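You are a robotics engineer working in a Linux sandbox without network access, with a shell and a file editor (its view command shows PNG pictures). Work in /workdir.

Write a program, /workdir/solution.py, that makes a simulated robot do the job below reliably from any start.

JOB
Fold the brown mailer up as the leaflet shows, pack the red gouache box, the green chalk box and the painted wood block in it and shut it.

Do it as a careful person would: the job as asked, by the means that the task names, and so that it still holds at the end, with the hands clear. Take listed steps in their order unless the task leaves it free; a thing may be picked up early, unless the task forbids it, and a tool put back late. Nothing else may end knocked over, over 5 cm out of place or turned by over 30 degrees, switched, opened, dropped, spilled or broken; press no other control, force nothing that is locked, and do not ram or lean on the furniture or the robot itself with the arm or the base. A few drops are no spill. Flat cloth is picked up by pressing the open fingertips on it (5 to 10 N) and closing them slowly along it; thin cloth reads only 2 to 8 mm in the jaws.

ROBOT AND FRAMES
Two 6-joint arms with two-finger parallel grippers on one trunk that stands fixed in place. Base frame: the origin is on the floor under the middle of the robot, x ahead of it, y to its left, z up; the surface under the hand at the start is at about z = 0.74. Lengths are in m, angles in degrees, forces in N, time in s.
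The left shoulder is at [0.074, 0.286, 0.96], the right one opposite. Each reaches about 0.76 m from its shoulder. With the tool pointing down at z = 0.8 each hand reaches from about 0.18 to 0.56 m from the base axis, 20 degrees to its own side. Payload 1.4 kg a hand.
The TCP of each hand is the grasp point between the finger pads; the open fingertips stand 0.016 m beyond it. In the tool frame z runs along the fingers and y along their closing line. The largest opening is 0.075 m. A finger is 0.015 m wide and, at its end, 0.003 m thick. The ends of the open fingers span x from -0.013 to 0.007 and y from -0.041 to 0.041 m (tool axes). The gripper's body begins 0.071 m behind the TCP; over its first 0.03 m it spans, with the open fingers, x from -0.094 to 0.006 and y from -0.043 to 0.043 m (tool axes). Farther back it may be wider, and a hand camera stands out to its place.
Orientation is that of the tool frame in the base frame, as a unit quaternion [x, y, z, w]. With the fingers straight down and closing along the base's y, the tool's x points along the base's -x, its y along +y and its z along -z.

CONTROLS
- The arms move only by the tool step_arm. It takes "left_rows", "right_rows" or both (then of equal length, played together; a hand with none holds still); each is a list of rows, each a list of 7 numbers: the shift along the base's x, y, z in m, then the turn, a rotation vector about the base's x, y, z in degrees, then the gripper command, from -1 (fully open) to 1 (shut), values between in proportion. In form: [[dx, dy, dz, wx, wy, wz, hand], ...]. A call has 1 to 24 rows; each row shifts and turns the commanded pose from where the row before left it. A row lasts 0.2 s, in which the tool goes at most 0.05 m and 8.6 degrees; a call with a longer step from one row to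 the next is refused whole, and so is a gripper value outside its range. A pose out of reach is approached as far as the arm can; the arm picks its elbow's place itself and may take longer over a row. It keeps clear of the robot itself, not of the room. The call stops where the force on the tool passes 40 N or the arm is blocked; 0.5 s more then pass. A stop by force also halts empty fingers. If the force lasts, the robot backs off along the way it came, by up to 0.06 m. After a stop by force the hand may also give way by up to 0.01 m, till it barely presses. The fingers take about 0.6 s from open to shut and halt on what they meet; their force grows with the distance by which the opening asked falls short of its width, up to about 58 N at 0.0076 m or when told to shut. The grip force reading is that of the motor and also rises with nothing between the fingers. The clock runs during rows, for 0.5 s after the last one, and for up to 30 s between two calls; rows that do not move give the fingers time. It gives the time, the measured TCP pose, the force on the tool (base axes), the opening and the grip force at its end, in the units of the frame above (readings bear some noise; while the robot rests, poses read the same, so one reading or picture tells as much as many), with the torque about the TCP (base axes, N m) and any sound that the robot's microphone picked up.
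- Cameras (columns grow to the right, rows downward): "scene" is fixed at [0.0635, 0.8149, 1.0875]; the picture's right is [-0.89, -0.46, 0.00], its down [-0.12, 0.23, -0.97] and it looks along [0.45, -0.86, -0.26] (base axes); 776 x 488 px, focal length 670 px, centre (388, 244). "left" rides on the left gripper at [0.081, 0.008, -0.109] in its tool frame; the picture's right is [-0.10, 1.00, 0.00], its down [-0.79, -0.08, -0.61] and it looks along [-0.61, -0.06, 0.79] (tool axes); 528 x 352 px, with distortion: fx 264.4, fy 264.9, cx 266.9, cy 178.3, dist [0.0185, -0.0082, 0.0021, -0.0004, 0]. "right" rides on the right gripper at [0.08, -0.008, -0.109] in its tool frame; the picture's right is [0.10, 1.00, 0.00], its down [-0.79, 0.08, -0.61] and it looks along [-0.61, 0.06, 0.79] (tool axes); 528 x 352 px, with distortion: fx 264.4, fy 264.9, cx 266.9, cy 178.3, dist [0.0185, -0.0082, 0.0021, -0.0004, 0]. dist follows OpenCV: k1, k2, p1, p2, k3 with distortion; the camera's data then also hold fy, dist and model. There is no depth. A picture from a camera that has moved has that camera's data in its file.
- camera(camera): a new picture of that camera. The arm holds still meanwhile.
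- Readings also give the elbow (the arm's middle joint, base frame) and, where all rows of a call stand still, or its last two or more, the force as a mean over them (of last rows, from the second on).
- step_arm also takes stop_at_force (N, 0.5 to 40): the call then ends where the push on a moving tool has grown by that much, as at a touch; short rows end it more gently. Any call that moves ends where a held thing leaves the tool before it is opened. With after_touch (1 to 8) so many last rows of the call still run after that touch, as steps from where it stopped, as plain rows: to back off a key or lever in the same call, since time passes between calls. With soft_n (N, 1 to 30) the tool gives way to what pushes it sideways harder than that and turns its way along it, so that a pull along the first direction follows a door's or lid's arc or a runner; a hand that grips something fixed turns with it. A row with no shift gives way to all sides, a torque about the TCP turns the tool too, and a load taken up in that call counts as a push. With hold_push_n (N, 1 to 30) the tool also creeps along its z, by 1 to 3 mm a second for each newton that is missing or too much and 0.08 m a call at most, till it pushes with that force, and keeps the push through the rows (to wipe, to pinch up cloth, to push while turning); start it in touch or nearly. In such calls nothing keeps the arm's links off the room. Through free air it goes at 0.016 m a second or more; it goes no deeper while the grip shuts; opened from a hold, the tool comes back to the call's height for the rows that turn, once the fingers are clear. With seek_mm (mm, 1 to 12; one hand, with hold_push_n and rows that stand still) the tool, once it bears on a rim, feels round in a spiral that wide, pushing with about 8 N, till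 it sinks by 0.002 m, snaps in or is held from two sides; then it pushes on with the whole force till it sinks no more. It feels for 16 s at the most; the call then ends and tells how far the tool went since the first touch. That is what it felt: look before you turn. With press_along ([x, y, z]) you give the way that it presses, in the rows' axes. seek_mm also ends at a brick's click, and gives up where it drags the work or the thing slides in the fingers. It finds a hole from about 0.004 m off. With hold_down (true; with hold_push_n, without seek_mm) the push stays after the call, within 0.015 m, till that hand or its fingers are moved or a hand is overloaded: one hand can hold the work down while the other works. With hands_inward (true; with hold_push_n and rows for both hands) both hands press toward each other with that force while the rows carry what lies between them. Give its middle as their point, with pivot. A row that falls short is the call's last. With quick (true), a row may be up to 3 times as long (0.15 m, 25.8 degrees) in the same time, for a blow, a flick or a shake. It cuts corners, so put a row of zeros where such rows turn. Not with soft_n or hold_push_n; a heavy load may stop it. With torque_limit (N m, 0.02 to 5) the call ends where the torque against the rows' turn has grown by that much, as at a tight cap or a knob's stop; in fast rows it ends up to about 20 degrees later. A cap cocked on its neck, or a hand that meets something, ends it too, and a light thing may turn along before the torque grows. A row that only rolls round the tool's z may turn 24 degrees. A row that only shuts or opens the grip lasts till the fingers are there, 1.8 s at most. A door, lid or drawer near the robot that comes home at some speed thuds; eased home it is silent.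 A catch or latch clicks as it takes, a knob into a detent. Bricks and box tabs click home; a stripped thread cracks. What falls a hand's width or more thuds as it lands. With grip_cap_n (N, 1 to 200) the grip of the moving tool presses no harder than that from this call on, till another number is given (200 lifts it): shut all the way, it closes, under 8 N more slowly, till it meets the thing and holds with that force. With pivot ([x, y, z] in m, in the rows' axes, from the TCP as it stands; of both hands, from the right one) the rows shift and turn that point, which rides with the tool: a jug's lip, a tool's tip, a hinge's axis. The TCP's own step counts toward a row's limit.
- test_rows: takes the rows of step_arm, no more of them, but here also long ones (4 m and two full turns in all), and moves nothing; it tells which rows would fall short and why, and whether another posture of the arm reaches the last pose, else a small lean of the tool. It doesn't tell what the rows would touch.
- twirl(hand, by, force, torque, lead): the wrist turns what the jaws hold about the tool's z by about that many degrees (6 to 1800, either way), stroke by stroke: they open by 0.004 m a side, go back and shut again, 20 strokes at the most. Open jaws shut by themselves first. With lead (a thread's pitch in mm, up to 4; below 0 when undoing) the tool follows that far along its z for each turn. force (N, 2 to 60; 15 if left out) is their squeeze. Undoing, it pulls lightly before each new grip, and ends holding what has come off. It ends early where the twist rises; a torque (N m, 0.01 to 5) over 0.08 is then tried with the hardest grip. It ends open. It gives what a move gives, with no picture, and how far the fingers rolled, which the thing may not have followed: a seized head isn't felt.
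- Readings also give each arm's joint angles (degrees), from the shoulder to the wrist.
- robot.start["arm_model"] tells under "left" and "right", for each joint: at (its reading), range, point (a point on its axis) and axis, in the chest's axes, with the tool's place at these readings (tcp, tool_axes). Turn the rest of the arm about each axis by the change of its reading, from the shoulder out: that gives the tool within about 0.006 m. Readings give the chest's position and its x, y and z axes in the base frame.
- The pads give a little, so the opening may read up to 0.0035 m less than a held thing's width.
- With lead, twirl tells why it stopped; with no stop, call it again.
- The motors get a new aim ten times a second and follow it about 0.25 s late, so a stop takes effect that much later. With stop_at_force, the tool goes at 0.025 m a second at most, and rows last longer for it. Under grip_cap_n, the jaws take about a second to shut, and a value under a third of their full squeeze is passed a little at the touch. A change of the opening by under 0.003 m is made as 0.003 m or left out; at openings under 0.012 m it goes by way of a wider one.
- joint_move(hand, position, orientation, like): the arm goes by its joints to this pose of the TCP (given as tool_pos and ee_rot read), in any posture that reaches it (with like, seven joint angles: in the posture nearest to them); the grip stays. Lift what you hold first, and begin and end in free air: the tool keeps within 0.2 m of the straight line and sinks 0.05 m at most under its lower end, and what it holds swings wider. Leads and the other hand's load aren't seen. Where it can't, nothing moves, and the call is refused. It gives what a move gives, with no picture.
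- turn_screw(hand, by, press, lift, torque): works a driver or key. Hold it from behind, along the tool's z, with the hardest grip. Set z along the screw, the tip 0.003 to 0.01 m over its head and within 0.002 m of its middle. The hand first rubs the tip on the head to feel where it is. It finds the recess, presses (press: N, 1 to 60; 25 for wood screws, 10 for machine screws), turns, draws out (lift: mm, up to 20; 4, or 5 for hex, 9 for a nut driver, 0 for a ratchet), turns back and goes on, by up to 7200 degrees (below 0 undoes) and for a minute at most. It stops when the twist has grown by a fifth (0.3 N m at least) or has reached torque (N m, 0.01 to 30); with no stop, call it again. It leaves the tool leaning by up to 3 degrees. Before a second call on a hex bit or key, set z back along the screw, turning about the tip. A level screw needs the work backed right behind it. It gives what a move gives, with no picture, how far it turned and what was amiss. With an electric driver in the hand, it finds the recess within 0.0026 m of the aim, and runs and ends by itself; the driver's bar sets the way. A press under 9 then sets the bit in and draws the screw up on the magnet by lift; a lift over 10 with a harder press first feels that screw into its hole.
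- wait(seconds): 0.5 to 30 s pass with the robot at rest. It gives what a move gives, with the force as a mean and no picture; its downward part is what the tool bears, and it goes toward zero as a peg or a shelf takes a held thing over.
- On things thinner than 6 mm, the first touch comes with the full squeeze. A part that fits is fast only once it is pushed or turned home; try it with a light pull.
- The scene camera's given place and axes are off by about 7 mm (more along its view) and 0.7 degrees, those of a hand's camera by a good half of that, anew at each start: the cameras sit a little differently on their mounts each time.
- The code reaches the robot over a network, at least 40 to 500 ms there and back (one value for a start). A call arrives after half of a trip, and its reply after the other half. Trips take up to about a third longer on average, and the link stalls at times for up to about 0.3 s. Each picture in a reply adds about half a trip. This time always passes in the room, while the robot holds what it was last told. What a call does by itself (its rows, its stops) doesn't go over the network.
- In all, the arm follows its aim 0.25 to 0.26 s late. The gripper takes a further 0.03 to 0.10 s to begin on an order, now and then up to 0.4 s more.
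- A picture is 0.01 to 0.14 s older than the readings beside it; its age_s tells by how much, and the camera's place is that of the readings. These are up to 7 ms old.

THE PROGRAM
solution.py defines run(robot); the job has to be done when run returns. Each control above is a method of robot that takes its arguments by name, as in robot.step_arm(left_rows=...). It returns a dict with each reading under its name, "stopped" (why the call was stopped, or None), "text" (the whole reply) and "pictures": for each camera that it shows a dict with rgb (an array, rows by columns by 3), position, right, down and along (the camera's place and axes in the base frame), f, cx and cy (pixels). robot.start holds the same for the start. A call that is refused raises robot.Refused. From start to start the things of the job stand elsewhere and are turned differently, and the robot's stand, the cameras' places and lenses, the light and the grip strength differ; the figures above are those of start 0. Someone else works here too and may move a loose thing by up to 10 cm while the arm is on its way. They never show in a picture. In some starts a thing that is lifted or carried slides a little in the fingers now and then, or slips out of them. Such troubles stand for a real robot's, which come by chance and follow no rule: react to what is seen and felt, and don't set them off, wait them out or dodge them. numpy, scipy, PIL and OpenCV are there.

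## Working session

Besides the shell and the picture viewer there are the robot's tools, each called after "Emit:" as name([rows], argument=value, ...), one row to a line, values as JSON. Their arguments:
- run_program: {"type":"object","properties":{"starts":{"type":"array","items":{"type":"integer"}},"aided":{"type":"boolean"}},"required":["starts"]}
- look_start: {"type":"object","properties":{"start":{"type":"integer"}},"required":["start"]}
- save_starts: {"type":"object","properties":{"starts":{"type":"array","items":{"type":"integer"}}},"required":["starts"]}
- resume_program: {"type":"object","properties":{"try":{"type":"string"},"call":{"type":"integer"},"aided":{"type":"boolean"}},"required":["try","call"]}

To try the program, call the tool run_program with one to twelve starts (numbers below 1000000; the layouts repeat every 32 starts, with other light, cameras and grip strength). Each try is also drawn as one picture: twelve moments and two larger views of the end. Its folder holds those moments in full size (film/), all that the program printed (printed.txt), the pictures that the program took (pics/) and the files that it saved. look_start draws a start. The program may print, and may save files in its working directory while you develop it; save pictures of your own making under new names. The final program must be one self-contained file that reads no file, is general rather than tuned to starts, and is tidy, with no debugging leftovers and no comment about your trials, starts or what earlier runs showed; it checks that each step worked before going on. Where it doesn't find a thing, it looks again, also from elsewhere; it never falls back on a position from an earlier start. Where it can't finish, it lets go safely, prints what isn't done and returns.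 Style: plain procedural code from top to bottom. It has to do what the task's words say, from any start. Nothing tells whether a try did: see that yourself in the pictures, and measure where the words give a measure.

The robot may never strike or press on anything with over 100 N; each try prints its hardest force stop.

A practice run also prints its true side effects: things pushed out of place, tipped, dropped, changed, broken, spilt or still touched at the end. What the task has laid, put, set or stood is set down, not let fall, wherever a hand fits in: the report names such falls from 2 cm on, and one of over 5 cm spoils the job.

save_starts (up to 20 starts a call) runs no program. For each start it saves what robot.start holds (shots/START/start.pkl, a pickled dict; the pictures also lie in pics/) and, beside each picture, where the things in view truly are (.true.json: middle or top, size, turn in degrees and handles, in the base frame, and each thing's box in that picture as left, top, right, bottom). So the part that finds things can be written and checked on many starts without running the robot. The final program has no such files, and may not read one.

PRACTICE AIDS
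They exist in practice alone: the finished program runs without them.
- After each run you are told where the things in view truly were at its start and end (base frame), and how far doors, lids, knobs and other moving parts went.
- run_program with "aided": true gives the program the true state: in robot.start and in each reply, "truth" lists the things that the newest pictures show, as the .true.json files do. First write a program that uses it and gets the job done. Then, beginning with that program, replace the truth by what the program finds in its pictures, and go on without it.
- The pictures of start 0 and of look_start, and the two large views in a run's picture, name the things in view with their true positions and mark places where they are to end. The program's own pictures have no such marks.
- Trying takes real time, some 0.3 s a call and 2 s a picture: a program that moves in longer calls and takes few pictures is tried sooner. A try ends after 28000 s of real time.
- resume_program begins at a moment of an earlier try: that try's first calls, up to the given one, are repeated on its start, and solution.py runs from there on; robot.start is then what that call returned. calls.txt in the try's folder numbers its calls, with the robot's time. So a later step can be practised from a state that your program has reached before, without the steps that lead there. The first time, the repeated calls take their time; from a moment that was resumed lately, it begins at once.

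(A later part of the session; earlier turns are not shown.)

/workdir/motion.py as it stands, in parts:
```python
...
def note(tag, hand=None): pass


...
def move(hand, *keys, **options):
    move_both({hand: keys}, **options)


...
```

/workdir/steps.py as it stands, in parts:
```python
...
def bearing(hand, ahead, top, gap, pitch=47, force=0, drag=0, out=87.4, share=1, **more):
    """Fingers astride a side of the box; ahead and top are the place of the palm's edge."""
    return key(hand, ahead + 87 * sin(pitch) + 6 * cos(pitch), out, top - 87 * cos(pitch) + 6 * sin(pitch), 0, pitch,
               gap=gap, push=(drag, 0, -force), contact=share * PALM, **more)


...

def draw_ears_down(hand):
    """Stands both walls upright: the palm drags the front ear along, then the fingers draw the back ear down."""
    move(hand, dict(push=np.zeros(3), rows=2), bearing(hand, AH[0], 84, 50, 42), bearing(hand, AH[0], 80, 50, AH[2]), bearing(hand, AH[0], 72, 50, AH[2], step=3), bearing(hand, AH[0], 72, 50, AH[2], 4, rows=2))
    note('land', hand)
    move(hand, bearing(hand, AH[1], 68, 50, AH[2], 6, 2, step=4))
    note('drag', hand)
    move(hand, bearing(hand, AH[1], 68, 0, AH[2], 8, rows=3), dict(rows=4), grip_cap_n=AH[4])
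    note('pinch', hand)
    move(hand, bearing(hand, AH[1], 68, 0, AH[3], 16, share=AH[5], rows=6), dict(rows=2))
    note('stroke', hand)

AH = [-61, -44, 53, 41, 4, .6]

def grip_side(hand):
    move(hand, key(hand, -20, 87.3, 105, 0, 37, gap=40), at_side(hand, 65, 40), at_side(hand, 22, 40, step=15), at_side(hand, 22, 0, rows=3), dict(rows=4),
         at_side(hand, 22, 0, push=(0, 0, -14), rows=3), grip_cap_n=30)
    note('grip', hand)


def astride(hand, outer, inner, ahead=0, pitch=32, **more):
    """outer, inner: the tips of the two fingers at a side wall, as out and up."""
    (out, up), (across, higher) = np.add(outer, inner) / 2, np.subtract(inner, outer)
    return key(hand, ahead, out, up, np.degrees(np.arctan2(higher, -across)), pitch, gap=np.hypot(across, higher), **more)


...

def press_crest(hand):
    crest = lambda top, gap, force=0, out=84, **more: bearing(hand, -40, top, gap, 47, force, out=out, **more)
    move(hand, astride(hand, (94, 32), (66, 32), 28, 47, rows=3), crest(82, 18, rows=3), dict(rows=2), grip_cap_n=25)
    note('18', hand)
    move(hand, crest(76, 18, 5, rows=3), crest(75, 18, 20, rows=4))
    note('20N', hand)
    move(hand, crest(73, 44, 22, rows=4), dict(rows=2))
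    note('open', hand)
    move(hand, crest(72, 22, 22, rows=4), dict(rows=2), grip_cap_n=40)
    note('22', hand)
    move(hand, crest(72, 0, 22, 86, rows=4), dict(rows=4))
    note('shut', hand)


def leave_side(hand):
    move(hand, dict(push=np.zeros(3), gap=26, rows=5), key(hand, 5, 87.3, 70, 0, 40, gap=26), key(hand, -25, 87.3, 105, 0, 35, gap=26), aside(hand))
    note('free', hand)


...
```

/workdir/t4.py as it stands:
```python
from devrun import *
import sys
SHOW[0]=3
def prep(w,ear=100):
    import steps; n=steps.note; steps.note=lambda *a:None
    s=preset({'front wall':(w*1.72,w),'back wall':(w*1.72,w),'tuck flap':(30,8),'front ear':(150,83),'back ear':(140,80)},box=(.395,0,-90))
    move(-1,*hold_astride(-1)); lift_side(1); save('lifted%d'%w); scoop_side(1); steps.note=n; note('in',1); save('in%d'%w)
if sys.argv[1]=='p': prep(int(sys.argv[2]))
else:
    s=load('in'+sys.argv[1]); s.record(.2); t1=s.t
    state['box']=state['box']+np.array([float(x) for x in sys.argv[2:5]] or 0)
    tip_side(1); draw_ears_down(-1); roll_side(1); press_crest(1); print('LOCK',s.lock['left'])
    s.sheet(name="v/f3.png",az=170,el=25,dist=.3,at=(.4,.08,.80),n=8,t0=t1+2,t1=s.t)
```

Emit:
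resume_program(try="runs/034_start15", call=151, aided=true)

```text
start 15: the program ran to its end; ended at 393 s after 29 calls; force stops 0; side effects: order box right front ear is still touched; picture: runs/044_start15/film.png
truly, at the start (base frame, m): brown mailer middle [0.4, -0.052, 0.741], turned -86.0 degrees; red gouache box middle [0.382, -0.353, 0.748], turned -162.0 degrees; brown mailer inside top [0.404, -0.051, 0.743], turned -86.0 degrees; green chalk box middle [0.55, -0.374, 0.748], turned -155.0 degrees; painted wood block middle [0.47, 0.342, 0.748], turned 14.0 degrees; brown mailer left front ear middle [0.303, 0.055, 0.741], turned to -0.0 degrees (shut 90.0, open 0.0); brown mailer left outer wall middle [0.391, 0.074, 0.741], turned to -0.0 degrees (shut 90.0, open 0.0); brown mailer left wall top middle [0.389, 0.111, 0.741], turned to 0.0 degrees (shut 90.0, open 0.0); brown mailer left inner wall middle [0.386, 0.149, 0.741], turned to 0.0 degrees (shut 90.0, open 0.0); brown mailer front wall middle [0.309, -0.058, 0.741], turned to 0.0 degrees (shut 90.0, open 0.0); brown mailer left back ear middle [0.482, 0.067, 0.741], turned to 0.0 degrees (shut 90.0, open 0.0); brown mailer right front ear middle [0.318, -0.17, 0.741], turned to -0.0 degrees (shut 90.0, open 0.0); brown mailer back wall middle [0.491, -0.045, 0.741], turned to -0.0 degrees (shut 90.0, open 0.0); brown mailer right outer wall middle [0.408, -0.177, 0.741], turned to -0.0 degrees (shut 90.0, open 0.0); brown mailer left lid wing middle [0.573, 0.065, 0.741], turned to 0.0 degrees (shut 90.0, open 0.0); brown mailer right wall top middle [0.411, -0.215, 0.741], turned to 0.0 degrees (shut 90.0, open 0.0)
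truly, at the end (base frame, m): brown mailer middle [0.4, -0.005, 0.741], turned -92.0 degrees; red gouache box middle [0.382, -0.353, 0.748], turned -162.0 degrees; green chalk box middle [0.55, -0.374, 0.748], turned -155.0 degrees; painted wood block middle [0.47, 0.342, 0.748], turned 14.0 degrees; brown mailer right back ear middle [0.435, -0.098, 0.778], turned to 80.1 degrees (shut 90.0, open 0.0); brown mailer right outer wall middle [0.396, -0.13, 0.742], turned to 0.1 degrees (shut 90.0, open 0.0); brown mailer right front ear middle [0.367, -0.091, 0.774], turned to 91.0 degrees (shut 90.0, open 0.0); brown mailer right wall top middle [0.394, -0.168, 0.742], turned to 0.1 degrees (shut 90.0, open 0.0); brown mailer right inner wall middle [0.393, -0.205, 0.742], turned to 0.1 degrees (shut 90.0, open 0.0); brown mailer back wall middle [0.463, -0.007, 0.776], turned to 80.2 degrees (shut 90.0, open 0.0); brown mailer front wall middle [0.345, -0.003, 0.776], turned to 91.6 degrees (shut 90.0, open 0.0); brown mailer right lid wing middle [0.473, -0.113, 0.864], turned to 1.4 degrees (shut 90.0, open 0.0); brown mailer left wall top middle [0.404, 0.087, 0.814], turned to 30.4 degrees (shut 90.0, open 0.0); brown mailer left front ear middle [0.373, 0.084, 0.774], turned to 89.4 degrees (shut 90.0, open 0.0); brown mailer lid middle [0.478, -0.008, 0.864], turned to 0.3 degrees (shut 90.0, open 0.0); brown mailer left outer wall middle [0.404, 0.087, 0.776], turned to 88.0 degrees (shut 90.0, open 0.0)
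truly, parts that move: brown mailer left front ear turns from 90 (shut) to 0 (open) degrees: -0 at the start, -0 to 91.6 on the way, 89.4 at the end; brown mailer left outer wall turns from 90 (shut) to 0 (open) degrees: -0 at the start, -0.1 to 90.5 on the way, 88 at the end; brown mailer left wall top turns from 90 (shut) to 0 (open) degrees: 0 at the start, -0.2 to 55.1 on the way, 30.4 at the end; brown mailer left inner wall turns from 90 (shut) to 0 (open) degrees: 0 at the start, -0.1 to 126.5 on the way, 123.7 at the end; brown mailer front wall turns from 90 (shut) to 0 (open) degrees: 0 at the start, 0 to 92.4 on the way, 91.6 at the end; brown mailer left back ear turns from 90 (shut) to 0 (open) degrees: 0 at the start, 0 to 90.8 on the way, 90 at the end; brown mailer right front ear turns from 90 (shut) to 0 (open) degrees: -0 at the start, -0 to 91 on the way, 91 at the end; brown mailer back wall turns from 90 (shut) to 0 (open) degrees: -0 at the start, -0 to 80.2 on the way, 80.2 at the end
```

```bash
cd /workdir && ./last 230
```

```text
/workdir/runs/044_start15
157 343 top    l e(-3,-1,-4) w1 F(0,5,1) g60 rfe=84 lI=30 rbe=80 lt=15 lfe=85 F=76 B=80 lbe=82 box(-1,-4,0)
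160 354 top    l e(-1,-6,-8) w2 F(-1,5,2) g60 lI=64
161 356 set    l e(-1,4,-1) w2 F(3,0,-2) g60 lI=29 lt=2
MARK lifted call 161 real 90
163 365 in     l e(-1,-1,-3) w1 F(-2,2,2) g59 lt=10 lI=50 lO=88 lfe=89 lbe=89
164 366 level  l e(1,-4,3) w2 F(0,0,0) g62 lt=14 lI=65 lO=90
165 370 land   r e(1,6,1) w2 F(-1,1,8) g50 F=79
166 371 drag   r e(3,5,4) w2 F(-6,4,12) g51 B=78 box(1,-4,0)
167 373 pinch  r e(5,5,3) w2 F(-5,4,13) g26 lI=67 rfe=88 F=92 box(2,-2,0)
168 375 stroke r e(4,8,2) w2 F(-3,7,23) g19
      top-1=13 inn-1=67 bac+1=80 out+1=0 fro+1=88 out-1=90 fro-1=90 bac-1=90 top+1=0 front=92 tips up [71, 9]
170 378 rolled l e(4,-2,3) w1 F(-2,2,3) g47 lI=112 rfe=90 lfe=91 box(4,-2,-2)
MARK rolled call 170 real 169
171 380 18     l e(7,1,12) w2 F(-4,3,10) g22 lI=126 lt=32
172 382 20N    l e(7,6,4) w3 F(-2,2,23) g20 lI=123 lt=43
173 384 open   l e(6,-2,4) w3 F(0,-4,25) g44 lI=105 lO=88 lt=39
174 386 22     l e(4,7,2) w4 F(-3,3,27) g22 lI=118 lO=90 lbe=91 lt=47
175 389 shut   l e(6,9,4) w3 F(-4,3,27) g9 lI=124 lt=55 B=80
      inn-1=124 out-1=90 bac-1=90 bac+1=80 top-1=55 out+1=0 fro+1=91 fro-1=90 top+1=0 back=80 tips up [21, 8]
177 392 free   l e(3,4,0) w2 F(2,-1,-1) g0 lt=30
180 392 full   rbe=80 rfe=91 B=80 F=92 lt=30 lfe=89 lO=88 box(3,-1,-1)
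MARK left call 180 real 243
      bac+1=80 out+1=0 fro+1=91 top+1=0 inn+1=0 back=80 front=92 top-1=30 fro-1=89 lid=0 out-1=88 tips up [120, 8]
Traceback (most recent call last):
  File "/workdir/devrun.py", line 78, in guarded
    try: f()
         ~^^
  File "solution.py", line 11, in go
    need(T.get(('top',-1),0)>70,'no latch')
    ~~~~^^^^^^^^^^^^^^^^^^^^^^^^^^^^^^^^^^^
  File "solution.py", line 6, in need
    if not ok: raise Trouble(what)
               ^^^^^^^^^^^^^^^^^^^
motion.Trouble: no latch
MARK failed call 180 real 243
```

```bash
cd /workdir && python3 -c "
import cv2,glob
import numpy as np
f=sorted(glob.glob('/workdir/runs/044_start15/pics/*.png'))[-5:]
ims=[cv2.imread(x) for x in f]
a=np.clip(cv2.resize(ims[0],(792,528),interpolation=cv2.INTER_CUBIC)*1.4,0,255).astype('u1'); s=ims[1][170:370,330:630]; b=np.clip(cv2.resize(s,(792,528),interpolation=cv2.INTER_CUBIC)*1.5,0,255).astype('u1');s=ims[2][170:370,330:630]; c=np.clip(cv2.resize(s,(792,528),interpolation=cv2.INTER_CUBIC)*1.5,0,255).astype('u1'); d=np.clip(cv2.resize(ims[3],(792,528))*1.4,0,255).astype('u1')
cv2.imwrite('v/s.png',np.vstack([np.hstack([a,b]),np.hstack([c,d])]))"
```

```text
(no output)
```

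View /workdir/v/s.png

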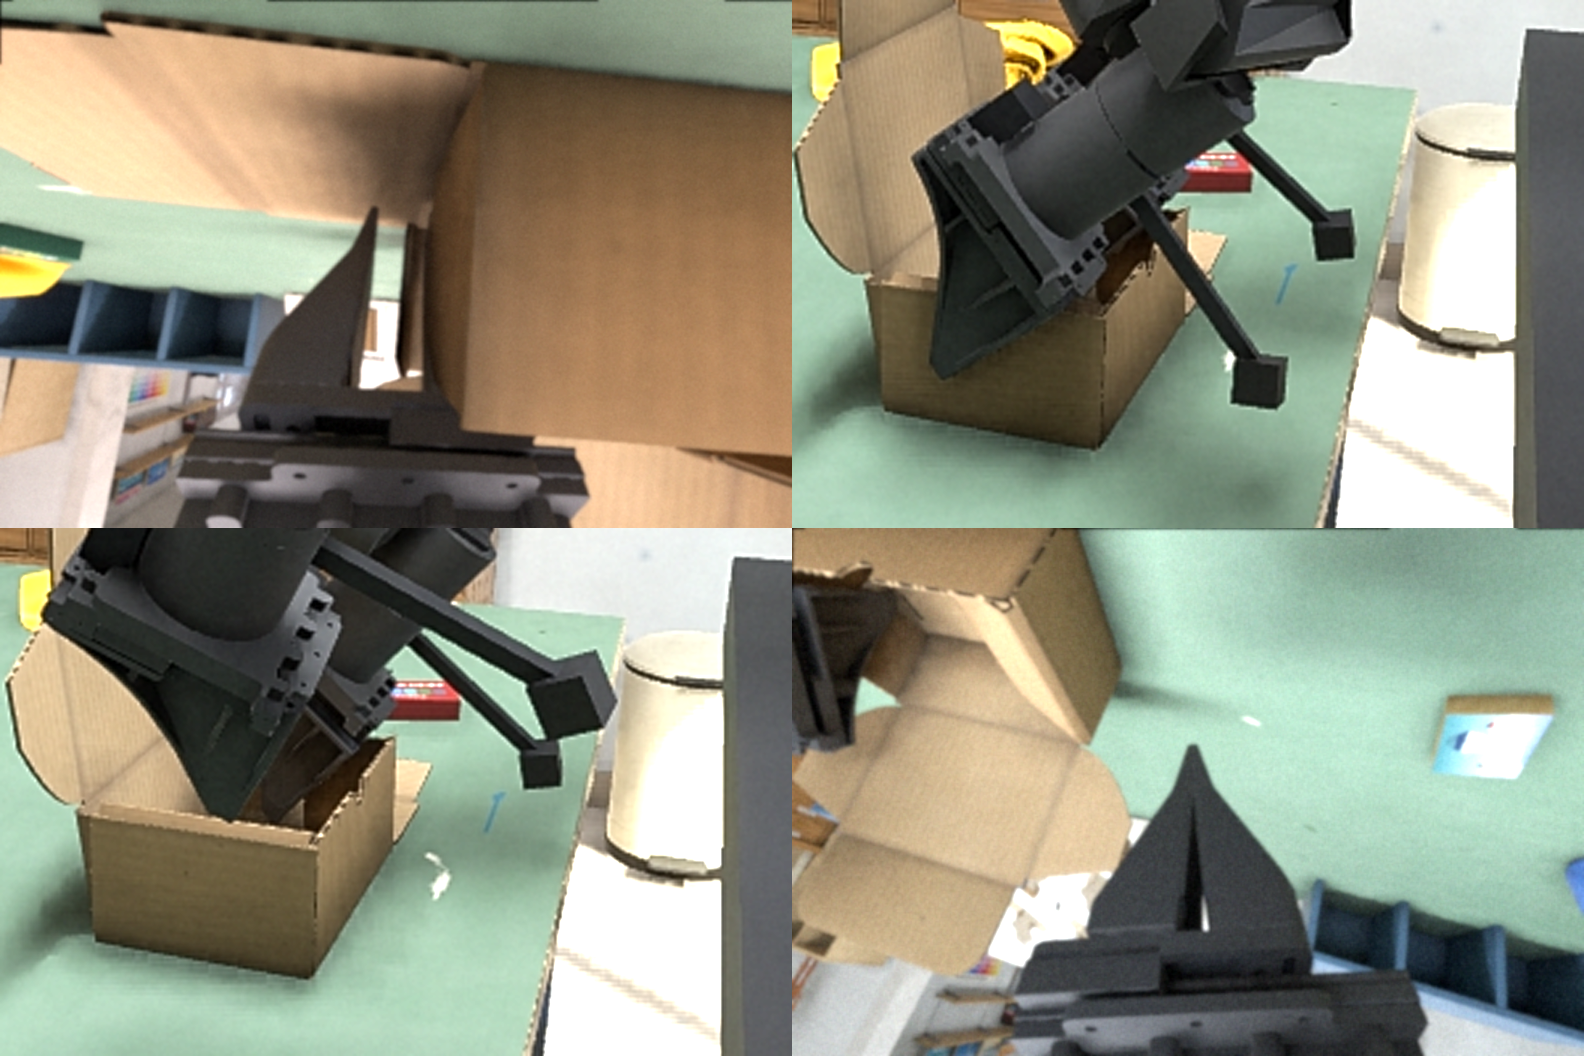

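```bash
cd /workdir && python3 - <<'E'
s=open('steps.py').read()
a=s.index('def draw_ears_down'); b=s.index('def grip_side')
s=s[:a]+'''def draw_ears_down(hand):
    """Stands both walls upright: the palm drags the front ear along, then the fingers draw the back ear down."""
    move(hand, dict(push=np.zeros(3), rows=2), bearing(hand, -61, 86, 34, 42), bearing(hand, -61, 82, 28, 53), bearing(hand, -61, 73, 28, 53, step=3), bearing(hand, -61, 73, 28, 53, 3, rows=2))
    note('land', hand)
    move(hand, bearing(hand, -46, 70, 28, 53, 4, 1, step=4))
    note('drag', hand)
    move(hand, bearing(hand, -46, 70, 0, 53, 4, rows=3), dict(rows=4), grip_cap_n=14)
    note('pinch', hand)
    move(hand, bearing(hand, -46, 69, 0, 41, 16, share=0.6, rows=6), dict(rows=2))
    note('stroke', hand)

AH = []

'''+s[b:]
open('steps.py','w').write(s)
E
python3 t4.py 80 | cut -c1-200
```

```text
 14  39 level  l e(-1,-4,3) w1 F(-1,0,1) g61 F=80 B=79 T=9 rbe=80 rfe=84 lbe=90 lfe=90 lO=90 lt=9 lI=72  {rf-1|rO 25 lf1|lO 6} <>
 15  42 land   r e(-5,4,-7) w1 F(0,0,0) g28 F=78 box(1,0,0)  {rf-1|rO 20} <>
 16  44 drag   r e(-2,4,-3) w1 F(0,0,3) g28 F=92  {} <>
 17  46 pinch  r e(-2,0,-3) w1 F(-1,1,4) g3 F=90 rbe=90 rfe=90  {rf-1|rbe 6 rf1|rbe 11} <>
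 18  48 stroke r e(6,-1,4) w2 F(-3,0,16) g3 F=88 B=83 box(2,0,0)  {rf1|rbe 10 rf-1|rbe 7} <>
 19  50 rolled l e(-2,-3,0) w1 F(-1,0,1) g48 F=90 B=88 lO=87 lI=121 box(4,1,-1)  {rf1|rbe 5 rf-1|rbe 5 lf1|lO 6} <>
 20  52 18     l e(2,0,5) w1 F(-1,1,0) g18 lO=90 lt=34 lI=133  {lf-1|lI 9 rf1|rfe 3 rf1|rbe 3 rf-1|rbe 4 lf1|lO 7 rf-1|rO 5} <lfe|lO 11 lbe|lO 16 lbe|lI 18 lfe|lI 14>
 21  54 20N    l e(3,0,3) w1 F(-1,-2,20) g18 lt=42 lI=128  {lf1|lO 3 lf-1|lI 3 rf1|rbe 4 rf-1|rO 5 lbody|lt 17} <lfe|lO 7 lfe|lI 6 lbe|lO 7 lbe|lI 8>
 22  56 open   l e(3,-3,0) w1 F(6,0,25) g44 lO=89 lt=91 lI=73  {lbody|lt 22 rf1|rbe 4 rf-1|rbe 4 rf-1|rO 6} <>
 23  58 22     l e(4,-1,1) w1 F(6,-1,24) g22 lI=77  {lbody|lt 35 rf1|rbe 3 rf-1|rbe 5 rf-1|rO 6 lf1|lO 7} <lbe|lI 3>
 24  60 shut   l e(4,2,2) w2 F(-6,7,31) g10 lO=90 lI=90  {lbody|lt 37 lf1|lO 18 lf-1|lI 35 rf1|rbe 6 rf-1|rfe 3 rf-1|rbe 5 rf-1|rO 9} <lfe|lO 5 lfe|lI 11 lbe|lO 7 lbe|lI 12>
LOCK True
```

Emit:
resume_program(try="runs/034_start15", call=151, aided=true)

```text
start 15: the program ran to its end; ended at 392 s after 29 calls; force stops 0; side effects: order box right back ear is still touched; order box right front ear is still touched; picture: runs/045_start15/film.png
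truly, at the start (base frame, m): brown mailer middle [0.4, -0.052, 0.741], turned -86.0 degrees; red gouache box middle [0.382, -0.353, 0.748], turned -162.0 degrees; brown mailer inside top [0.404, -0.051, 0.743], turned -86.0 degrees; green chalk box middle [0.55, -0.374, 0.748], turned -155.0 degrees; painted wood block middle [0.47, 0.342, 0.748], turned 14.0 degrees; brown mailer left front ear middle [0.303, 0.055, 0.741], turned to -0.0 degrees (shut 90.0, open 0.0); brown mailer left outer wall middle [0.391, 0.074, 0.741], turned to -0.0 degrees (shut 90.0, open 0.0); brown mailer left wall top middle [0.389, 0.111, 0.741], turned to 0.0 degrees (shut 90.0, open 0.0); brown mailer left inner wall middle [0.386, 0.149, 0.741], turned to 0.0 degrees (shut 90.0, open 0.0); brown mailer front wall middle [0.309, -0.058, 0.741], turned to 0.0 degrees (shut 90.0, open 0.0); brown mailer left back ear middle [0.482, 0.067, 0.741], turned to 0.0 degrees (shut 90.0, open 0.0); brown mailer right front ear middle [0.318, -0.17, 0.741], turned to -0.0 degrees (shut 90.0, open 0.0); brown mailer back wall middle [0.491, -0.045, 0.741], turned to -0.0 degrees (shut 90.0, open 0.0); brown mailer right outer wall middle [0.408, -0.177, 0.741], turned to -0.0 degrees (shut 90.0, open 0.0); brown mailer left lid wing middle [0.573, 0.065, 0.741], turned to 0.0 degrees (shut 90.0, open 0.0); brown mailer right wall top middle [0.411, -0.215, 0.741], turned to 0.0 degrees (shut 90.0, open 0.0)
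truly, at the end (base frame, m): brown mailer middle [0.398, -0.008, 0.742], turned -91.0 degrees; red gouache box middle [0.382, -0.353, 0.748], turned -162.0 degrees; brown mailer inside top [0.402, -0.008, 0.743], turned -91.0 degrees; green chalk box middle [0.55, -0.374, 0.748], turned -155.0 degrees; painted wood block middle [0.47, 0.342, 0.748], turned 14.0 degrees; brown mailer right back ear middle [0.426, -0.095, 0.774], turned to 92.1 degrees (shut 90.0, open 0.0); brown mailer right front ear middle [0.365, -0.094, 0.775], turned to 92.6 degrees (shut 90.0, open 0.0); brown mailer right outer wall middle [0.395, -0.133, 0.742], turned to 0.7 degrees (shut 90.0, open 0.0); brown mailer right wall top middle [0.394, -0.171, 0.742], turned to 0.1 degrees (shut 90.0, open 0.0); brown mailer back wall middle [0.453, -0.009, 0.777], turned to 91.4 degrees (shut 90.0, open 0.0); brown mailer front wall middle [0.341, -0.007, 0.776], turned to 90.0 degrees (shut 90.0, open 0.0); brown mailer right lid wing middle [0.45, -0.115, 0.865], turned to 1.4 degrees (shut 90.0, open 0.0); brown mailer left wall top middle [0.4, 0.127, 0.8], turned to 29.5 degrees (shut 90.0, open 0.0); brown mailer right inner wall middle [0.394, -0.208, 0.742], turned to 0.1 degrees (shut 90.0, open 0.0); brown mailer left inner wall middle [0.4, 0.096, 0.817], turned to 74.7 degrees (shut 90.0, open 0.0); brown mailer lid middle [0.452, -0.01, 0.866], turned to -1.4 degrees (shut 90.0, open 0.0)
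truly, parts that move: brown mailer left front ear turns from 90 (shut) to 0 (open) degrees: -0 at the start, -0 to 93.6 on the way, 89.9 at the end; brown mailer left outer wall turns from 90 (shut) to 0 (open) degrees: -0 at the start, -0.1 to 91.1 on the way, 90.4 at the end; brown mailer left wall top turns from 90 (shut) to 0 (open) degrees: 0 at the start, -0.2 to 58.1 on the way, 29.5 at the end; brown mailer left inner wall turns from 90 (shut) to 0 (open) degrees: 0 at the start, -0.1 to 135.6 on the way, 74.7 at the end; brown mailer front wall turns from 90 (shut) to 0 (open) degrees: 0 at the start, 0 to 90 on the way, 90 at the end; brown mailer left back ear turns from 90 (shut) to 0 (open) degrees: 0 at the start, 0 to 94.3 on the way, 89.9 at the end; brown mailer right front ear turns from 90 (shut) to 0 (open) degrees: -0 at the start, -0 to 92.7 on the way, 92.6 at the end; brown mailer back wall turns from 90 (shut) to 0 (open) degrees: -0 at the start, -0 to 91.5 on the way, 91.4 at the end
```

```bash
cd /workdir && ./last 230
```

```text
/workdir/runs/045_start15
157 343 top    l e(-2,-1,-4) w1 F(0,5,1) g60 rfe=84 lI=30 rbe=80 lt=15 lfe=85 F=76 B=80 lbe=82 box(-1,-4,0)
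160 354 top    l e(-1,-5,-8) w2 F(-1,3,2) g60 lI=63 lO=2
161 356 set    l e(-1,3,-2) w2 F(2,0,-1) g60 lI=29 lt=3 lO=0
MARK lifted call 161 real 156
163 365 in     l e(-1,-1,-3) w1 F(-1,1,3) g59 lt=10 lI=50 lO=88 lfe=89 lbe=89
164 367 level  l e(1,-5,4) w2 F(0,0,0) g62 lt=14 lI=62 lO=91 lfe=94 lbe=94
165 370 land   r e(0,6,0) w2 F(0,1,7) g27 lI=65 lfe=90 lbe=90 F=79
166 371 drag   r e(4,4,1) w2 F(-3,3,6) g27 rfe=86 B=78
167 373 pinch  r e(6,0,1) w1 F(-2,3,6) g2 rbe=89 rfe=88 box(1,-4,0)
168 376 stroke r e(7,2,4) w2 F(-3,3,21) g3 rbe=91 rfe=92 lW=-3 B=92
      top-1=13 bac+1=91 inn-1=66 fro+1=92 out+1=0 out-1=90 fro-1=90 bac-1=90 top+1=0 back=92 tips up [72, 11]
170 378 rolled l e(0,-5,2) w1 F(-3,2,2) g48 lI=113
MARK rolled call 170 real 269
171 380 18     l e(6,0,8) w2 F(-4,1,8) g21 lI=136 lt=25
172 382 20N    l e(4,5,3) w2 F(-1,1,23) g19 lI=129 lt=38
173 384 open   l e(2,-3,1) w2 F(-2,-2,25) g44 lI=111 lO=88 lt=34
174 386 22     l e(3,7,1) w3 F(-3,0,26) g21 lI=123 lO=90 lt=42
175 388 shut   l e(4,9,4) w3 F(-4,2,27) g9 lI=122 lt=58
      bac-1=90 inn-1=122 out-1=90 bac+1=91 top-1=58 fro+1=91 out+1=0 fro-1=90 top+1=0 back=91 tips up [21, 10]
177 392 free   l e(3,4,4) w2 F(2,-1,0) g0 F=90 lt=30 lI=75
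180 392 full   rbe=92 rfe=93 B=91 F=90 lt=30 lI=75 box(1,-4,0)
MARK left call 180 real 370
      bac+1=92 fro+1=93 out+1=1 top+1=0 back=91 front=90 top-1=30 inn+1=0 inn-1=75 lid=-1 tips up [124, 10]
Traceback (most recent call last):
  File "/workdir/devrun.py", line 78, in guarded
    try: f()
         ~^^
  File "solution.py", line 11, in go
    need(T.get(('top',-1),0)>70,'no latch')
    ~~~~^^^^^^^^^^^^^^^^^^^^^^^^^^^^^^^^^^^
  File "solution.py", line 6, in need
    if not ok: raise Trouble(what)
               ^^^^^^^^^^^^^^^^^^^
motion.Trouble: no latch
MARK failed call 180 real 370
```

```bash
cd /workdir
python3 - <<'E'
s=open('steps.py').read()
a=s.index('def press_crest'); b=s.index('def leave_side')
s=s[:a]+'''def press_crest(hand):
    crest = lambda top, gap, force=0, out=87, **more: bearing(hand, -40, top, gap, 47, force, out=out, **more)
    move(hand, astride(hand, (95, 36), (66, 36), 28, 47, rows=3), crest(85, 18, out=84, rows=3), crest(85, 0, rows=3), dict(rows=3), grip_cap_n=50)
    note('shut', hand)
    move(hand, crest(76, 0, 5, rows=3), crest(74, 0, 28, rows=4))
    note('28N', hand)
    for _ in range(2):
        move(hand, crest(73, 28, 28, rows=5), dict(rows=2))
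        note('open', hand)
        move(hand, crest(72, 0, 28, rows=5), dict(rows=3))
        note('shut', hand)


'''+s[b:]
open('steps.py','w').write(s)
E
python3 t4.py 80 | cut -c1-200 | tail -8
```

```text
 19  50 rolled l e(-2,-3,0) w1 F(-1,0,1) g48 F=90 B=88 lO=87 lI=121 box(4,1,-1)  {rf1|rbe 5 rf-1|rbe 5 lf1|lO 6} <>
 20  53 shut   l e(3,1,5) w2 F(-2,5,5) g8 lO=90 lt=53 lI=127 box(5,1,-2)  {lf-1|lI 47 rf1|rfe 3 rf1|rbe 3 rf-1|rbe 4 lf1|lO 30 rf-1|rO 5} <lfe|lO 38 lbe|lO 47 lfe|lI 38 lbe|lI 66>
 21  55 28N    l e(4,1,16) w3 F(-14,10,44) g9 lt=55 lI=125 box(7,1,-2)  {lf1|lO 28 lf-1|lI 47 rf1|rfe 4 rf1|rbe 3 rf-1|rfe 4 rf-1|rbe 5 rf-1|rO 6} <lfe|lO 30 lfe|lI 32 lbe|lO 28 lbe|lI 49>
 22  57 open   l e(-6,0,-3) w3 F(4,2,33) g28 lt=90 lI=90  {lf1|lO 28 lf-1|lI 52 rf1|rfe 4 rf1|rbe 4 rf-1|rfe 4 rf-1|rbe 5 rf-1|rO 7 lbody|lO 42} <lfe|lO 16 lfe|lI 16 lbe|lO 24 lbe|lI 18>
 23  59 shut   l e(-6,1,-2) w2 F(5,3,26) g9  {lbody|lO 49 rf1|rfe 4 rf1|rbe 3 rf-1|rfe 4 rf-1|rO 4 lf1|lO 26 lf-1|lI 18} <lfe|lO 6 lbe|lO 8 lfe|lI 8 lbe|lI 9>
 24  61 open   l e(-6,0,-4) w2 F(-8,0,36) g28  {lbody|lO 39 lf1|lO 26 lf-1|lI 17 rf1|rfe 4 rf1|rbe 3 rf-1|rfe 4 rf-1|rO 4} <lfe|lO 4 lfe|lI 5 lbe|lO 6 lbe|lI 6>
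 25  63 shut   l e(-6,1,-3) w2 F(4,2,29) g9  {lbody|lO 41 rf1|rfe 4 rf-1|rfe 4 rf-1|rO 4 lf1|lO 26 lf-1|lI 26} <lfe|lI 5 lbe|lI 5>
LOCK True
```

Emit:
resume_program(try="runs/034_start15", call=151, aided=true)

```text
start 15: the program ran to its end; ended at 385 s after 22 calls; force stops 2, the hardest at 47 N; side effects: order box right back ear is still touched; order box left side is still touched; order box left inner is still touched; order box right front ear is still touched; picture: runs/046_start15/film.png
truly, at the start (base frame, m): brown mailer middle [0.4, -0.052, 0.741], turned -86.0 degrees; red gouache box middle [0.382, -0.353, 0.748], turned -162.0 degrees; brown mailer inside top [0.404, -0.051, 0.743], turned -86.0 degrees; green chalk box middle [0.55, -0.374, 0.748], turned -155.0 degrees; painted wood block middle [0.47, 0.342, 0.748], turned 14.0 degrees; brown mailer left front ear middle [0.303, 0.055, 0.741], turned to -0.0 degrees (shut 90.0, open 0.0); brown mailer left outer wall middle [0.391, 0.074, 0.741], turned to -0.0 degrees (shut 90.0, open 0.0); brown mailer left wall top middle [0.389, 0.111, 0.741], turned to 0.0 degrees (shut 90.0, open 0.0); brown mailer left inner wall middle [0.386, 0.149, 0.741], turned to 0.0 degrees (shut 90.0, open 0.0); brown mailer front wall middle [0.309, -0.058, 0.741], turned to 0.0 degrees (shut 90.0, open 0.0); brown mailer left back ear middle [0.482, 0.067, 0.741], turned to 0.0 degrees (shut 90.0, open 0.0); brown mailer right front ear middle [0.318, -0.17, 0.741], turned to -0.0 degrees (shut 90.0, open 0.0); brown mailer back wall middle [0.491, -0.045, 0.741], turned to -0.0 degrees (shut 90.0, open 0.0); brown mailer right outer wall middle [0.408, -0.177, 0.741],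 turned to -0.0 degrees (shut 90.0, open 0.0); brown mailer left lid wing middle [0.573, 0.065, 0.741], turned to 0.0 degrees (shut 90.0, open 0.0); brown mailer right wall top middle [0.411, -0.215, 0.741], turned to 0.0 degrees (shut 90.0, open 0.0)
truly, at the end (base frame, m): brown mailer middle [0.4, -0.009, 0.741], turned -92.0 degrees; red gouache box middle [0.382, -0.353, 0.748], turned -162.0 degrees; brown mailer inside top [0.404, -0.009, 0.743], turned -92.0 degrees; green chalk box middle [0.55, -0.374, 0.748], turned -155.0 degrees; painted wood block middle [0.47, 0.342, 0.748], turned 14.0 degrees; brown mailer left inner wall middle [0.403, 0.076, 0.78], turned to 121.3 degrees (shut 90.0, open 0.0); brown mailer left outer wall middle [0.403, 0.082, 0.776], turned to 90.4 degrees (shut 90.0, open 0.0); brown mailer left back ear middle [0.434, 0.078, 0.774], turned to 89.9 degrees (shut 90.0, open 0.0); brown mailer right back ear middle [0.428, -0.097, 0.774], turned to 91.2 degrees (shut 90.0, open 0.0); brown mailer left wall top middle [0.403, 0.078, 0.812], turned to 58.3 degrees (shut 90.0, open 0.0); brown mailer right front ear middle [0.366, -0.095, 0.775], turned to 90.9 degrees (shut 90.0, open 0.0); brown mailer right outer wall middle [0.396, -0.134, 0.742], turned to 0.1 degrees (shut 90.0, open 0.0); brown mailer left front ear middle [0.371, 0.08, 0.775], turned to 89.9 degrees (shut 90.0, open 0.0); brown mailer right wall top middle [0.395, -0.172, 0.742], turned to 0.1 degrees (shut 90.0, open 0.0); brown mailer left lid wing middle [0.46, 0.094, 0.865], turned to -1.7 degrees (shut 90.0, open 0.0); brown mailer back wall middle [0.456, -0.011, 0.776], turned to 91.3 degrees (shut 90.0, open 0.0)
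truly, parts that move: brown mailer left front ear turns from 90 (shut) to 0 (open) degrees: -0 at the start, -0 to 90.1 on the way, 89.9 at the end; brown mailer left outer wall turns from 90 (shut) to 0 (open) degrees: -0 at the start, -0.1 to 90.5 on the way, 90.4 at the end; brown mailer left wall top turns from 90 (shut) to 0 (open) degrees: 0 at the start, -0.1 to 58.3 on the way, 58.3 at the end; brown mailer left inner wall turns from 90 (shut) to 0 (open) degrees: 0 at the start, -0.1 to 124.5 on the way, 121.3 at the end; brown mailer front wall turns from 90 (shut) to 0 (open) degrees: 0 at the start, 0 to 78.9 on the way, 78.9 at the end; brown mailer left back ear turns from 90 (shut) to 0 (open) degrees: 0 at the start, 0 to 90.1 on the way, 89.9 at the end; brown mailer right front ear turns from 90 (shut) to 0 (open) degrees: -0 at the start, -0 to 90.9 on the way, 90.9 at the end; brown mailer back wall turns from 90 (shut) to 0 (open) degrees: -0 at the start, -0 to 91.5 on the way, 91.3 at the end
```

```bash
cd /workdir && ./last 230
```

```text
/workdir/runs/046_start15
157 343 top    l e(-2,-1,-4) w1 F(0,5,1) g60 rfe=84 lI=31 rbe=80 lt=15 lfe=85 F=76 B=80 lbe=82 box(-1,-4,0)
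160 354 top    l e(-1,-6,-8) w2 F(-1,3,1) g60 lI=64
161 356 set    l e(-1,4,-1) w2 F(2,0,0) g60 lI=30 lt=2
MARK lifted call 161 real 114
163 365 in     l e(-1,-1,-2) w1 F(0,1,2) g59 lt=10 lI=50 lO=88 lfe=89 lbe=89
164 367 level  l e(2,-4,3) w2 F(-2,1,-1) g62 lt=14 lI=64 lO=90
165 370 land   r e(1,5,0) w2 F(0,1,7) g27 F=79
166 371 drag   r e(3,4,1) w1 F(-3,3,8) g27 rfe=87 B=78
167 373 pinch  r e(5,1,2) w1 F(-1,3,6) g2 lI=66 rbe=89 box(1,-4,0)
168 375 stroke r e(7,2,4) w2 F(-4,3,22) g3 rbe=91 rfe=90 lW=-3 B=91
      top-1=13 inn-1=66 bac+1=91 fro+1=90 out+1=0 out-1=90 fro-1=90 bac-1=90 top+1=0 back=91 tips up [72, 11]
170 377 rolled l e(0,-5,1) w2 F(-4,1,2) g48 lI=114
MARK rolled call 170 real 239
171 381 shut   l e(4,1,7) w2 F(-1,3,2) g8 lI=124 lt=55
172 383 STOP stopped in row 7 (left hand): the force on the tool passed its limit a lI=122 lt=58 box(3,-5,-1)
173 385 STOP stopped in row 4 (left hand): the force on the tool passed its limit a
1); tell(); roll_side(1); mark('rolled'); press_crest(1); tell(); snap(); leave_side(1); full(); mark('left'); T=tell()
                                                                                                                                                        ~~~~~~~~~~~^^^
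  File "/workdir/steps.py", line 388, in press_crest
    move(hand, crest(76, 0, 5, rows=3), crest(74, 0, 28, rows=4))
    ~~~~^^^^^^^^^^^^^^^^^^^^^^^^^^^^^^^^^^^^^^^^^^^^^^^^^^^^^^^^^
  File "/workdir/motion.py", line 220, in move
    move_both({hand: keys}, **options)
    ~~~~~~~~~^^^^^^^^^^^^^^^^^^^^^^^^^
  File "/workdir/motion.py", line 216, in move_both
    raise Trouble('a move was cut short: ' + reason)
motion.Trouble: a move was cut short: stopped in row 4 (left hand): the force on the tool passed its limit at 47 N (the readings are from after the stop); the commanded pose is now the measured one
MARK failed call 173 real 302
```

```bash
cd /workdir && python3 - <<'E'
s=open('steps.py').read()
a=s.index('def press_crest'); b=s.index('def leave_side')
s=s[:a]+'''def press_crest(hand):
    crest = lambda top, gap, force=0, out=87, **more: bearing(hand, -40, top, gap, 47, force, out=out, **more)
    move(hand, astride(hand, (95, 36), (66, 36), 28, 47, rows=3), crest(82, 24, out=84, rows=3), crest(76, 24, 5, 84, rows=3), crest(75, 24, 20, 84, rows=3),
         crest(74, 0, 22, rows=4), dict(rows=3), grip_cap_n=50)
    note('shut', hand)
    for gap in (14, 26, 40):
        move(hand, crest(72, gap, 24, rows=5), dict(rows=2))
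        note('open', hand)
        move(hand, crest(72, 0, 24, rows=5), dict(rows=3))
        note('shut', hand)


'''+s[b:]
open('steps.py','w').write(s)
E
python3 t4.py 80 | cut -c1-200 | tail -8
```

```text
 20  54 shut   l e(4,1,3) w2 F(-8,11,35) g9 lO=90 lt=56 lI=124  {lf-1|lI 48 rf1|rfe 3 rf1|rbe 4 rf-1|rbe 4 lf1|lO 27 rf-1|rO 9 lbody|lt 29} <lfe|lO 19 lbe|lO 28 lbe|lI 29 lfe|lI 28>
 21  56 open   l e(3,1,1) w2 F(-5,1,28) g14 lt=90 lI=90  {lbody|lt 28 lf1|lO 27 lf-1|lI 45 rf1|rfe 3 rf1|rbe 4 rf-1|rfe 3 rf-1|rbe 4 rf-1|rO 6} <lfe|lO 16 lfe|lI 17 lbe|lO 19 lbe|lI 19>
 22  58 shut   l e(3,1,1) w2 F(7,1,22) g9  {lbody|lt 35 rf1|rbe 4 rf-1|rbe 3 rf-1|rO 5 lf1|lO 26 lf-1|lI 25} <lfe|lI 4 lbe|lI 4>
 23  60 open   l e(3,1,1) w2 F(-6,0,28) g26  {lbody|lt 35 lf1|lO 25 lf-1|lI 26 rf1|rbe 4 rf-1|rbe 4 rf-1|rO 5} <lfe|lI 3 lbe|lI 4>
 24  62 shut   l e(3,1,1) w2 F(-10,3,40) g9  {lbody|lt 35 rf1|rbe 4 rf-1|rbe 4 rf-1|rO 6 lf1|lO 26 lf-1|lI 26} <lfe|lI 4 lbe|lI 4>
 25  64 open   l e(3,1,1) w2 F(-7,0,38) g40  {lbody|lt 34 lf1|lO 25 lf-1|lI 26 rf1|rbe 5 rf-1|rfe 3 rf-1|rbe 4 rf-1|rO 6} <lfe|lI 4 lbe|lI 4>
 26  67 shut   l e(3,1,1) w2 F(-10,4,40) g9  {lbody|lt 35 rf1|rbe 4 rf-1|rbe 4 rf-1|rO 6 lf1|lO 26 lf-1|lI 26} <lfe|lI 4 lbe|lI 4>
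LOCK True
```

Emit:
resume_program(try="runs/034_start15", call=151, aided=true)

```text
start 15: the program ran to its end; ended at 444 s after 47 calls; force stops 0; side effects: order box left inner is still touched; order box is still touched; picture: runs/047_start15/film.png
truly, at the start (base frame, m): brown mailer middle [0.4, -0.052, 0.741], turned -86.0 degrees; red gouache box middle [0.382, -0.353, 0.748], turned -162.0 degrees; brown mailer inside top [0.404, -0.051, 0.743], turned -86.0 degrees; green chalk box middle [0.55, -0.374, 0.748], turned -155.0 degrees; painted wood block middle [0.47, 0.342, 0.748], turned 14.0 degrees; brown mailer left front ear middle [0.303, 0.055, 0.741], turned to -0.0 degrees (shut 90.0, open 0.0); brown mailer left outer wall middle [0.391, 0.074, 0.741], turned to -0.0 degrees (shut 90.0, open 0.0); brown mailer left wall top middle [0.389, 0.111, 0.741], turned to 0.0 degrees (shut 90.0, open 0.0); brown mailer left inner wall middle [0.386, 0.149, 0.741], turned to 0.0 degrees (shut 90.0, open 0.0); brown mailer front wall middle [0.309, -0.058, 0.741], turned to 0.0 degrees (shut 90.0, open 0.0); brown mailer left back ear middle [0.482, 0.067, 0.741], turned to 0.0 degrees (shut 90.0, open 0.0); brown mailer right front ear middle [0.318, -0.17, 0.741], turned to -0.0 degrees (shut 90.0, open 0.0); brown mailer back wall middle [0.491, -0.045, 0.741], turned to -0.0 degrees (shut 90.0, open 0.0); brown mailer right outer wall middle [0.408, -0.177, 0.741], turned to -0.0 degrees (shut 90.0, open 0.0); brown mailer left lid wing middle [0.573, 0.065, 0.741], turned to 0.0 degrees (shut 90.0, open 0.0); brown mailer right wall top middle [0.411, -0.215, 0.741], turned to 0.0 degrees (shut 90.0, open 0.0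)
truly, at the end (base frame, m): brown mailer middle [0.431, -0.045, 0.821], turned -91.0 degrees; red gouache box middle [0.382, -0.353, 0.748], turned -162.0 degrees; brown mailer inside top [0.435, -0.044, 0.822], turned -91.0 degrees; green chalk box middle [0.55, -0.374, 0.748], turned -155.0 degrees; painted wood block middle [0.47, 0.342, 0.748], turned 14.0 degrees; brown mailer left inner wall middle [0.433, 0.087, 0.775], turned to 93.2 degrees (shut 90.0, open 0.0); brown mailer left wall top middle [0.433, 0.086, 0.741], turned to 8.3 degrees (shut 90.0, open 0.0); brown mailer left front ear middle [0.387, 0.046, 0.776], turned to 76.9 degrees (shut 90.0, open 0.0); brown mailer left outer wall middle [0.432, 0.048, 0.747], turned to 40.5 degrees (shut 90.0, open 0.0); brown mailer front wall middle [0.363, -0.02, 0.842], turned to 69.8 degrees (shut 90.0, open 0.0); brown mailer right front ear middle [0.387, -0.074, 0.915], turned to 83.7 degrees (shut 90.0, open 0.0); brown mailer right outer wall middle [0.431, -0.114, 0.923], turned to 25.6 degrees (shut 90.0, open 0.0); brown mailer left lid wing middle [0.521, 0.113, 0.819], turned to -1.4 degrees (shut 90.0, open 0.0); brown mailer right back ear middle [0.471, -0.077, 0.915], turned to 80.1 degrees (shut 90.0, open 0.0); brown mailer back wall middle [0.497, -0.02, 0.843], turned to 75.9 degrees (shut 90.0, open 0.0); brown mailer right wall top middle [0.43, -0.123, 0.96], turned to 3.0 degrees (shut 90.0, open 0.0)
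truly, parts that move: brown mailer left front ear turns from 90 (shut) to 0 (open) degrees: -0 at the start, -0 to 90.1 on the way, 76.9 at the end; brown mailer left outer wall turns from 90 (shut) to 0 (open) degrees: -0 at the start, -0.2 to 90.5 on the way, 40.5 at the end; brown mailer left wall top turns from 90 (shut) to 0 (open) degrees: 0 at the start, -0.5 to 74.4 on the way, 8.3 at the end; brown mailer left inner wall turns from 90 (shut) to 0 (open) degrees: 0 at the start, -0.1 to 136.2 on the way, 93.2 at the end; brown mailer front wall turns from 90 (shut) to 0 (open) degrees: 0 at the start, 0 to 92.4 on the way, 69.8 at the end; brown mailer left back ear turns from 90 (shut) to 0 (open) degrees: 0 at the start, 0 to 90.1 on the way, 79.9 at the end; brown mailer right front ear turns from 90 (shut) to 0 (open) degrees: -0 at the start, -0 to 91.7 on the way, 83.7 at the end; brown mailer back wall turns from 90 (shut) to 0 (open) degrees: -0 at the start, -0 to 91.5 on the way, 75.9 at the end
```

```bash
cd /workdir && ./last 230 | tail -n +9
```

```text
166 371 drag   r e(2,6,2) w2 F(-4,4,8) g28 rfe=88 F=92
167 373 pinch  r e(6,0,1) w1 F(-3,2,6) g2 lI=66 rbe=89 B=78 box(2,-4,0)
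168 375 stroke r e(7,2,4) w2 F(-2,2,21) g3 rbe=91 rfe=92 B=91
      top-1=13 bac+1=91 inn-1=66 fro+1=92 out+1=0 out-1=90 fro-1=90 bac-1=90 top+1=0 back=91 tips up [72, 11]
170 377 rolled l e(1,-5,1) w1 F(-3,0,2) g48 lI=114 lW=-3
MARK rolled call 170 real 206
171 380 STOP stopped in row 8 (left hand): the held thing left the tool; the comman lI=136 lt=21
172 384 shut   l e(3,8,0) w3 F(-1,-1,25) g8 lI=124 lt=55
173 386 open   l e(2,7,-1) w2 F(-2,-1,26) g15 lI=111 lt=62 lW=-2
174 388 shut   l e(2,9,-2) w3 F(-5,4,31) g9 lI=113 lt=67
175 390 open   l e(2,2,-2) w1 F(-1,-2,25) g26 lI=93 lt=69
176 393 shut   l e(1,9,-3) w2 F(-6,4,29) g9 lI=110
177 395 open   l e(2,-5,-2) w2 F(-1,-1,25) g39
178 398 shut   l e(1,7,-3) w2 F(-3,5,28) g9
      bac-1=90 out-1=90 inn-1=110 bac+1=91 top-1=70 fro+1=91 out+1=0 fro-1=90 top+1=0 back=91 tips up [14, 10]
180 401 free   l e(2,6,0) w2 F(2,-1,-1) g0 F=89 lt=74
183 401 full   rbe=91 rfe=91 B=91 F=89 lt=74 box(3,-5,-1)
MARK left call 183 real 420
      bac+1=91 fro+1=91 out+1=0 top+1=0 back=91 front=89 inn+1=0 lid=-1 top-1=74 tips up [120, 11]
184 405 free   r e(-3,7,-2) w2 F(2,-1,0) g0 lt=39 lI=77 lO=50 lfe=85 rfe=84 rbe=80 F=81
187 405 full   lt=39 lI=77 lO=50 rfe=84 lfe=85 lbe=82 rbe=80 box(2,-4,-1)
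188 410 STOP stopped in row 12 (left hand): the held thing left the tool; the comma lI=63 lt=27 lfe=73 lbe=77 F=73 box(30,-55,-2) tilt50
189 413 grip   l e(5,1,-3) w2 F(2,0,15) g2 lI=90 lt=6 lO=44 tilt49
192 422 top    r e(5,-29,-6) w7 F(-1,0,-1) g60 lfe=75 lt=10 lO=55 B=77 rO=32 box(31,-30,-1) tilt65
195 433 top    r e(-3,-13,-10) w3 F(-2,2,1) g60 lO=61 lbe=80 F=70 rO=35 box(32,-21,-1) tilt72
196 435 set    r e(-2,6,-2) w2 F(3,0,-1) g60 lt=0 lO=31 rO=30 box(30,-71,-1) tilt31
198 444 in     r e(-3,3,-7) w2 F(-2,1,2) g58 lI=93 lt=8 lO=40 rO=26 box(34,-41,0) tilt49
Traceback (most recent call last):
  File "/workdir/devrun.py", line 78, in guarded
    try: f()
         ~^^
  File "solution.py", line 12, in go
    leave_side(-1); full(); grip_side(1); lift_side(-1); scoop_side(-1); need(true_folds().get(('outer',1),90)>60,'scoop'); tip_side(-1); roll_side(-1); tell(); press_crest(-1); tell(); leave_side(-1); leave_side(1); full(); mark(
                                                                         ~~~~^^^^^^^^^^^^^^^^^^^^^^^^^^^^^^^^^^^^^^^^^^^^^
  File "solution.py", line 6, in need
    if not ok: raise Trouble(what)
               ^^^^^^^^^^^^^^^^^^^
motion.Trouble: scoop
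MARK failed call 198 real 675
```

```bash
cd /workdir && ls runs/047_start15 runs/047_start15/pics | head -60 | tr '\n' ' '; tail -42 runs/047_start15/calls.txt | cut -c1-150 | head -30; grep -il "click\|sound" runs/*/printed.txt | head
```

```text
runs/047_start15: calls.txt failed.pkl film film.png left.pkl lifted.pkl pics printed.txt rolled.pkl solution.py  runs/047_start15/pics: 186_right.json 186_right.png 206_right.json 206_right.png 217_scene.json 217_scene.png 219_scene.json 219_scene.png 220_left.json 220_left.png 221_right.json 221_right.png 223_scene.json 223_scene.png 224_left.json 224_left.png 225_right.json 225_right.png 157 342.7 s step_arm
158 344.7 s step_arm
159 349.0 s step_arm
160 353.8 s step_arm
161 355.8 s step_arm
162 361.3 s step_arm
163 365.0 s step_arm
164 366.7 s step_arm
165 369.8 s step_arm
166 371.2 s step_arm
167 373.2 s step_arm
168 375.4 s step_arm
169 375.5 s camera
170 377.4 s step_arm
171 379.9 s step_arm
172 383.6 s step_arm
173 386.2 s step_arm
174 388.5 s step_arm
175 390.5 s step_arm
176 392.9 s step_arm
177 395.2 s step_arm
178 397.6 s step_arm
179 397.7 s camera
180 401.2 s step_arm
181 401.3 s camera
182 401.4 s camera
183 401.6 s camera
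184 405.0 s step_arm
185 405.1 s camera
186 405.3 s camera
```

```bash
cd /workdir && python3 -c "
import cv2,glob
import numpy as np
d='/workdir/runs/047_start15/pics/'
def f(n,y0,y1,x0,x1,g=1.3): return np.clip(cv2.resize(cv2.imread(d+n+'.png')[y0:y1,x0:x1],(792,528),interpolation=cv2.INTER_CUBIC)*g,0,255).astype('u1')
cv2.imwrite('v/s.png',np.vstack([np.hstack([f('217_scene',210,350,350,560,1.6),f('219_scene',210,350,350,560,1.6)]),np.hstack([f('220_left',0,200,30,330),f('221_right',0,352,0,528)])]))"
```

```text
(no output)
```

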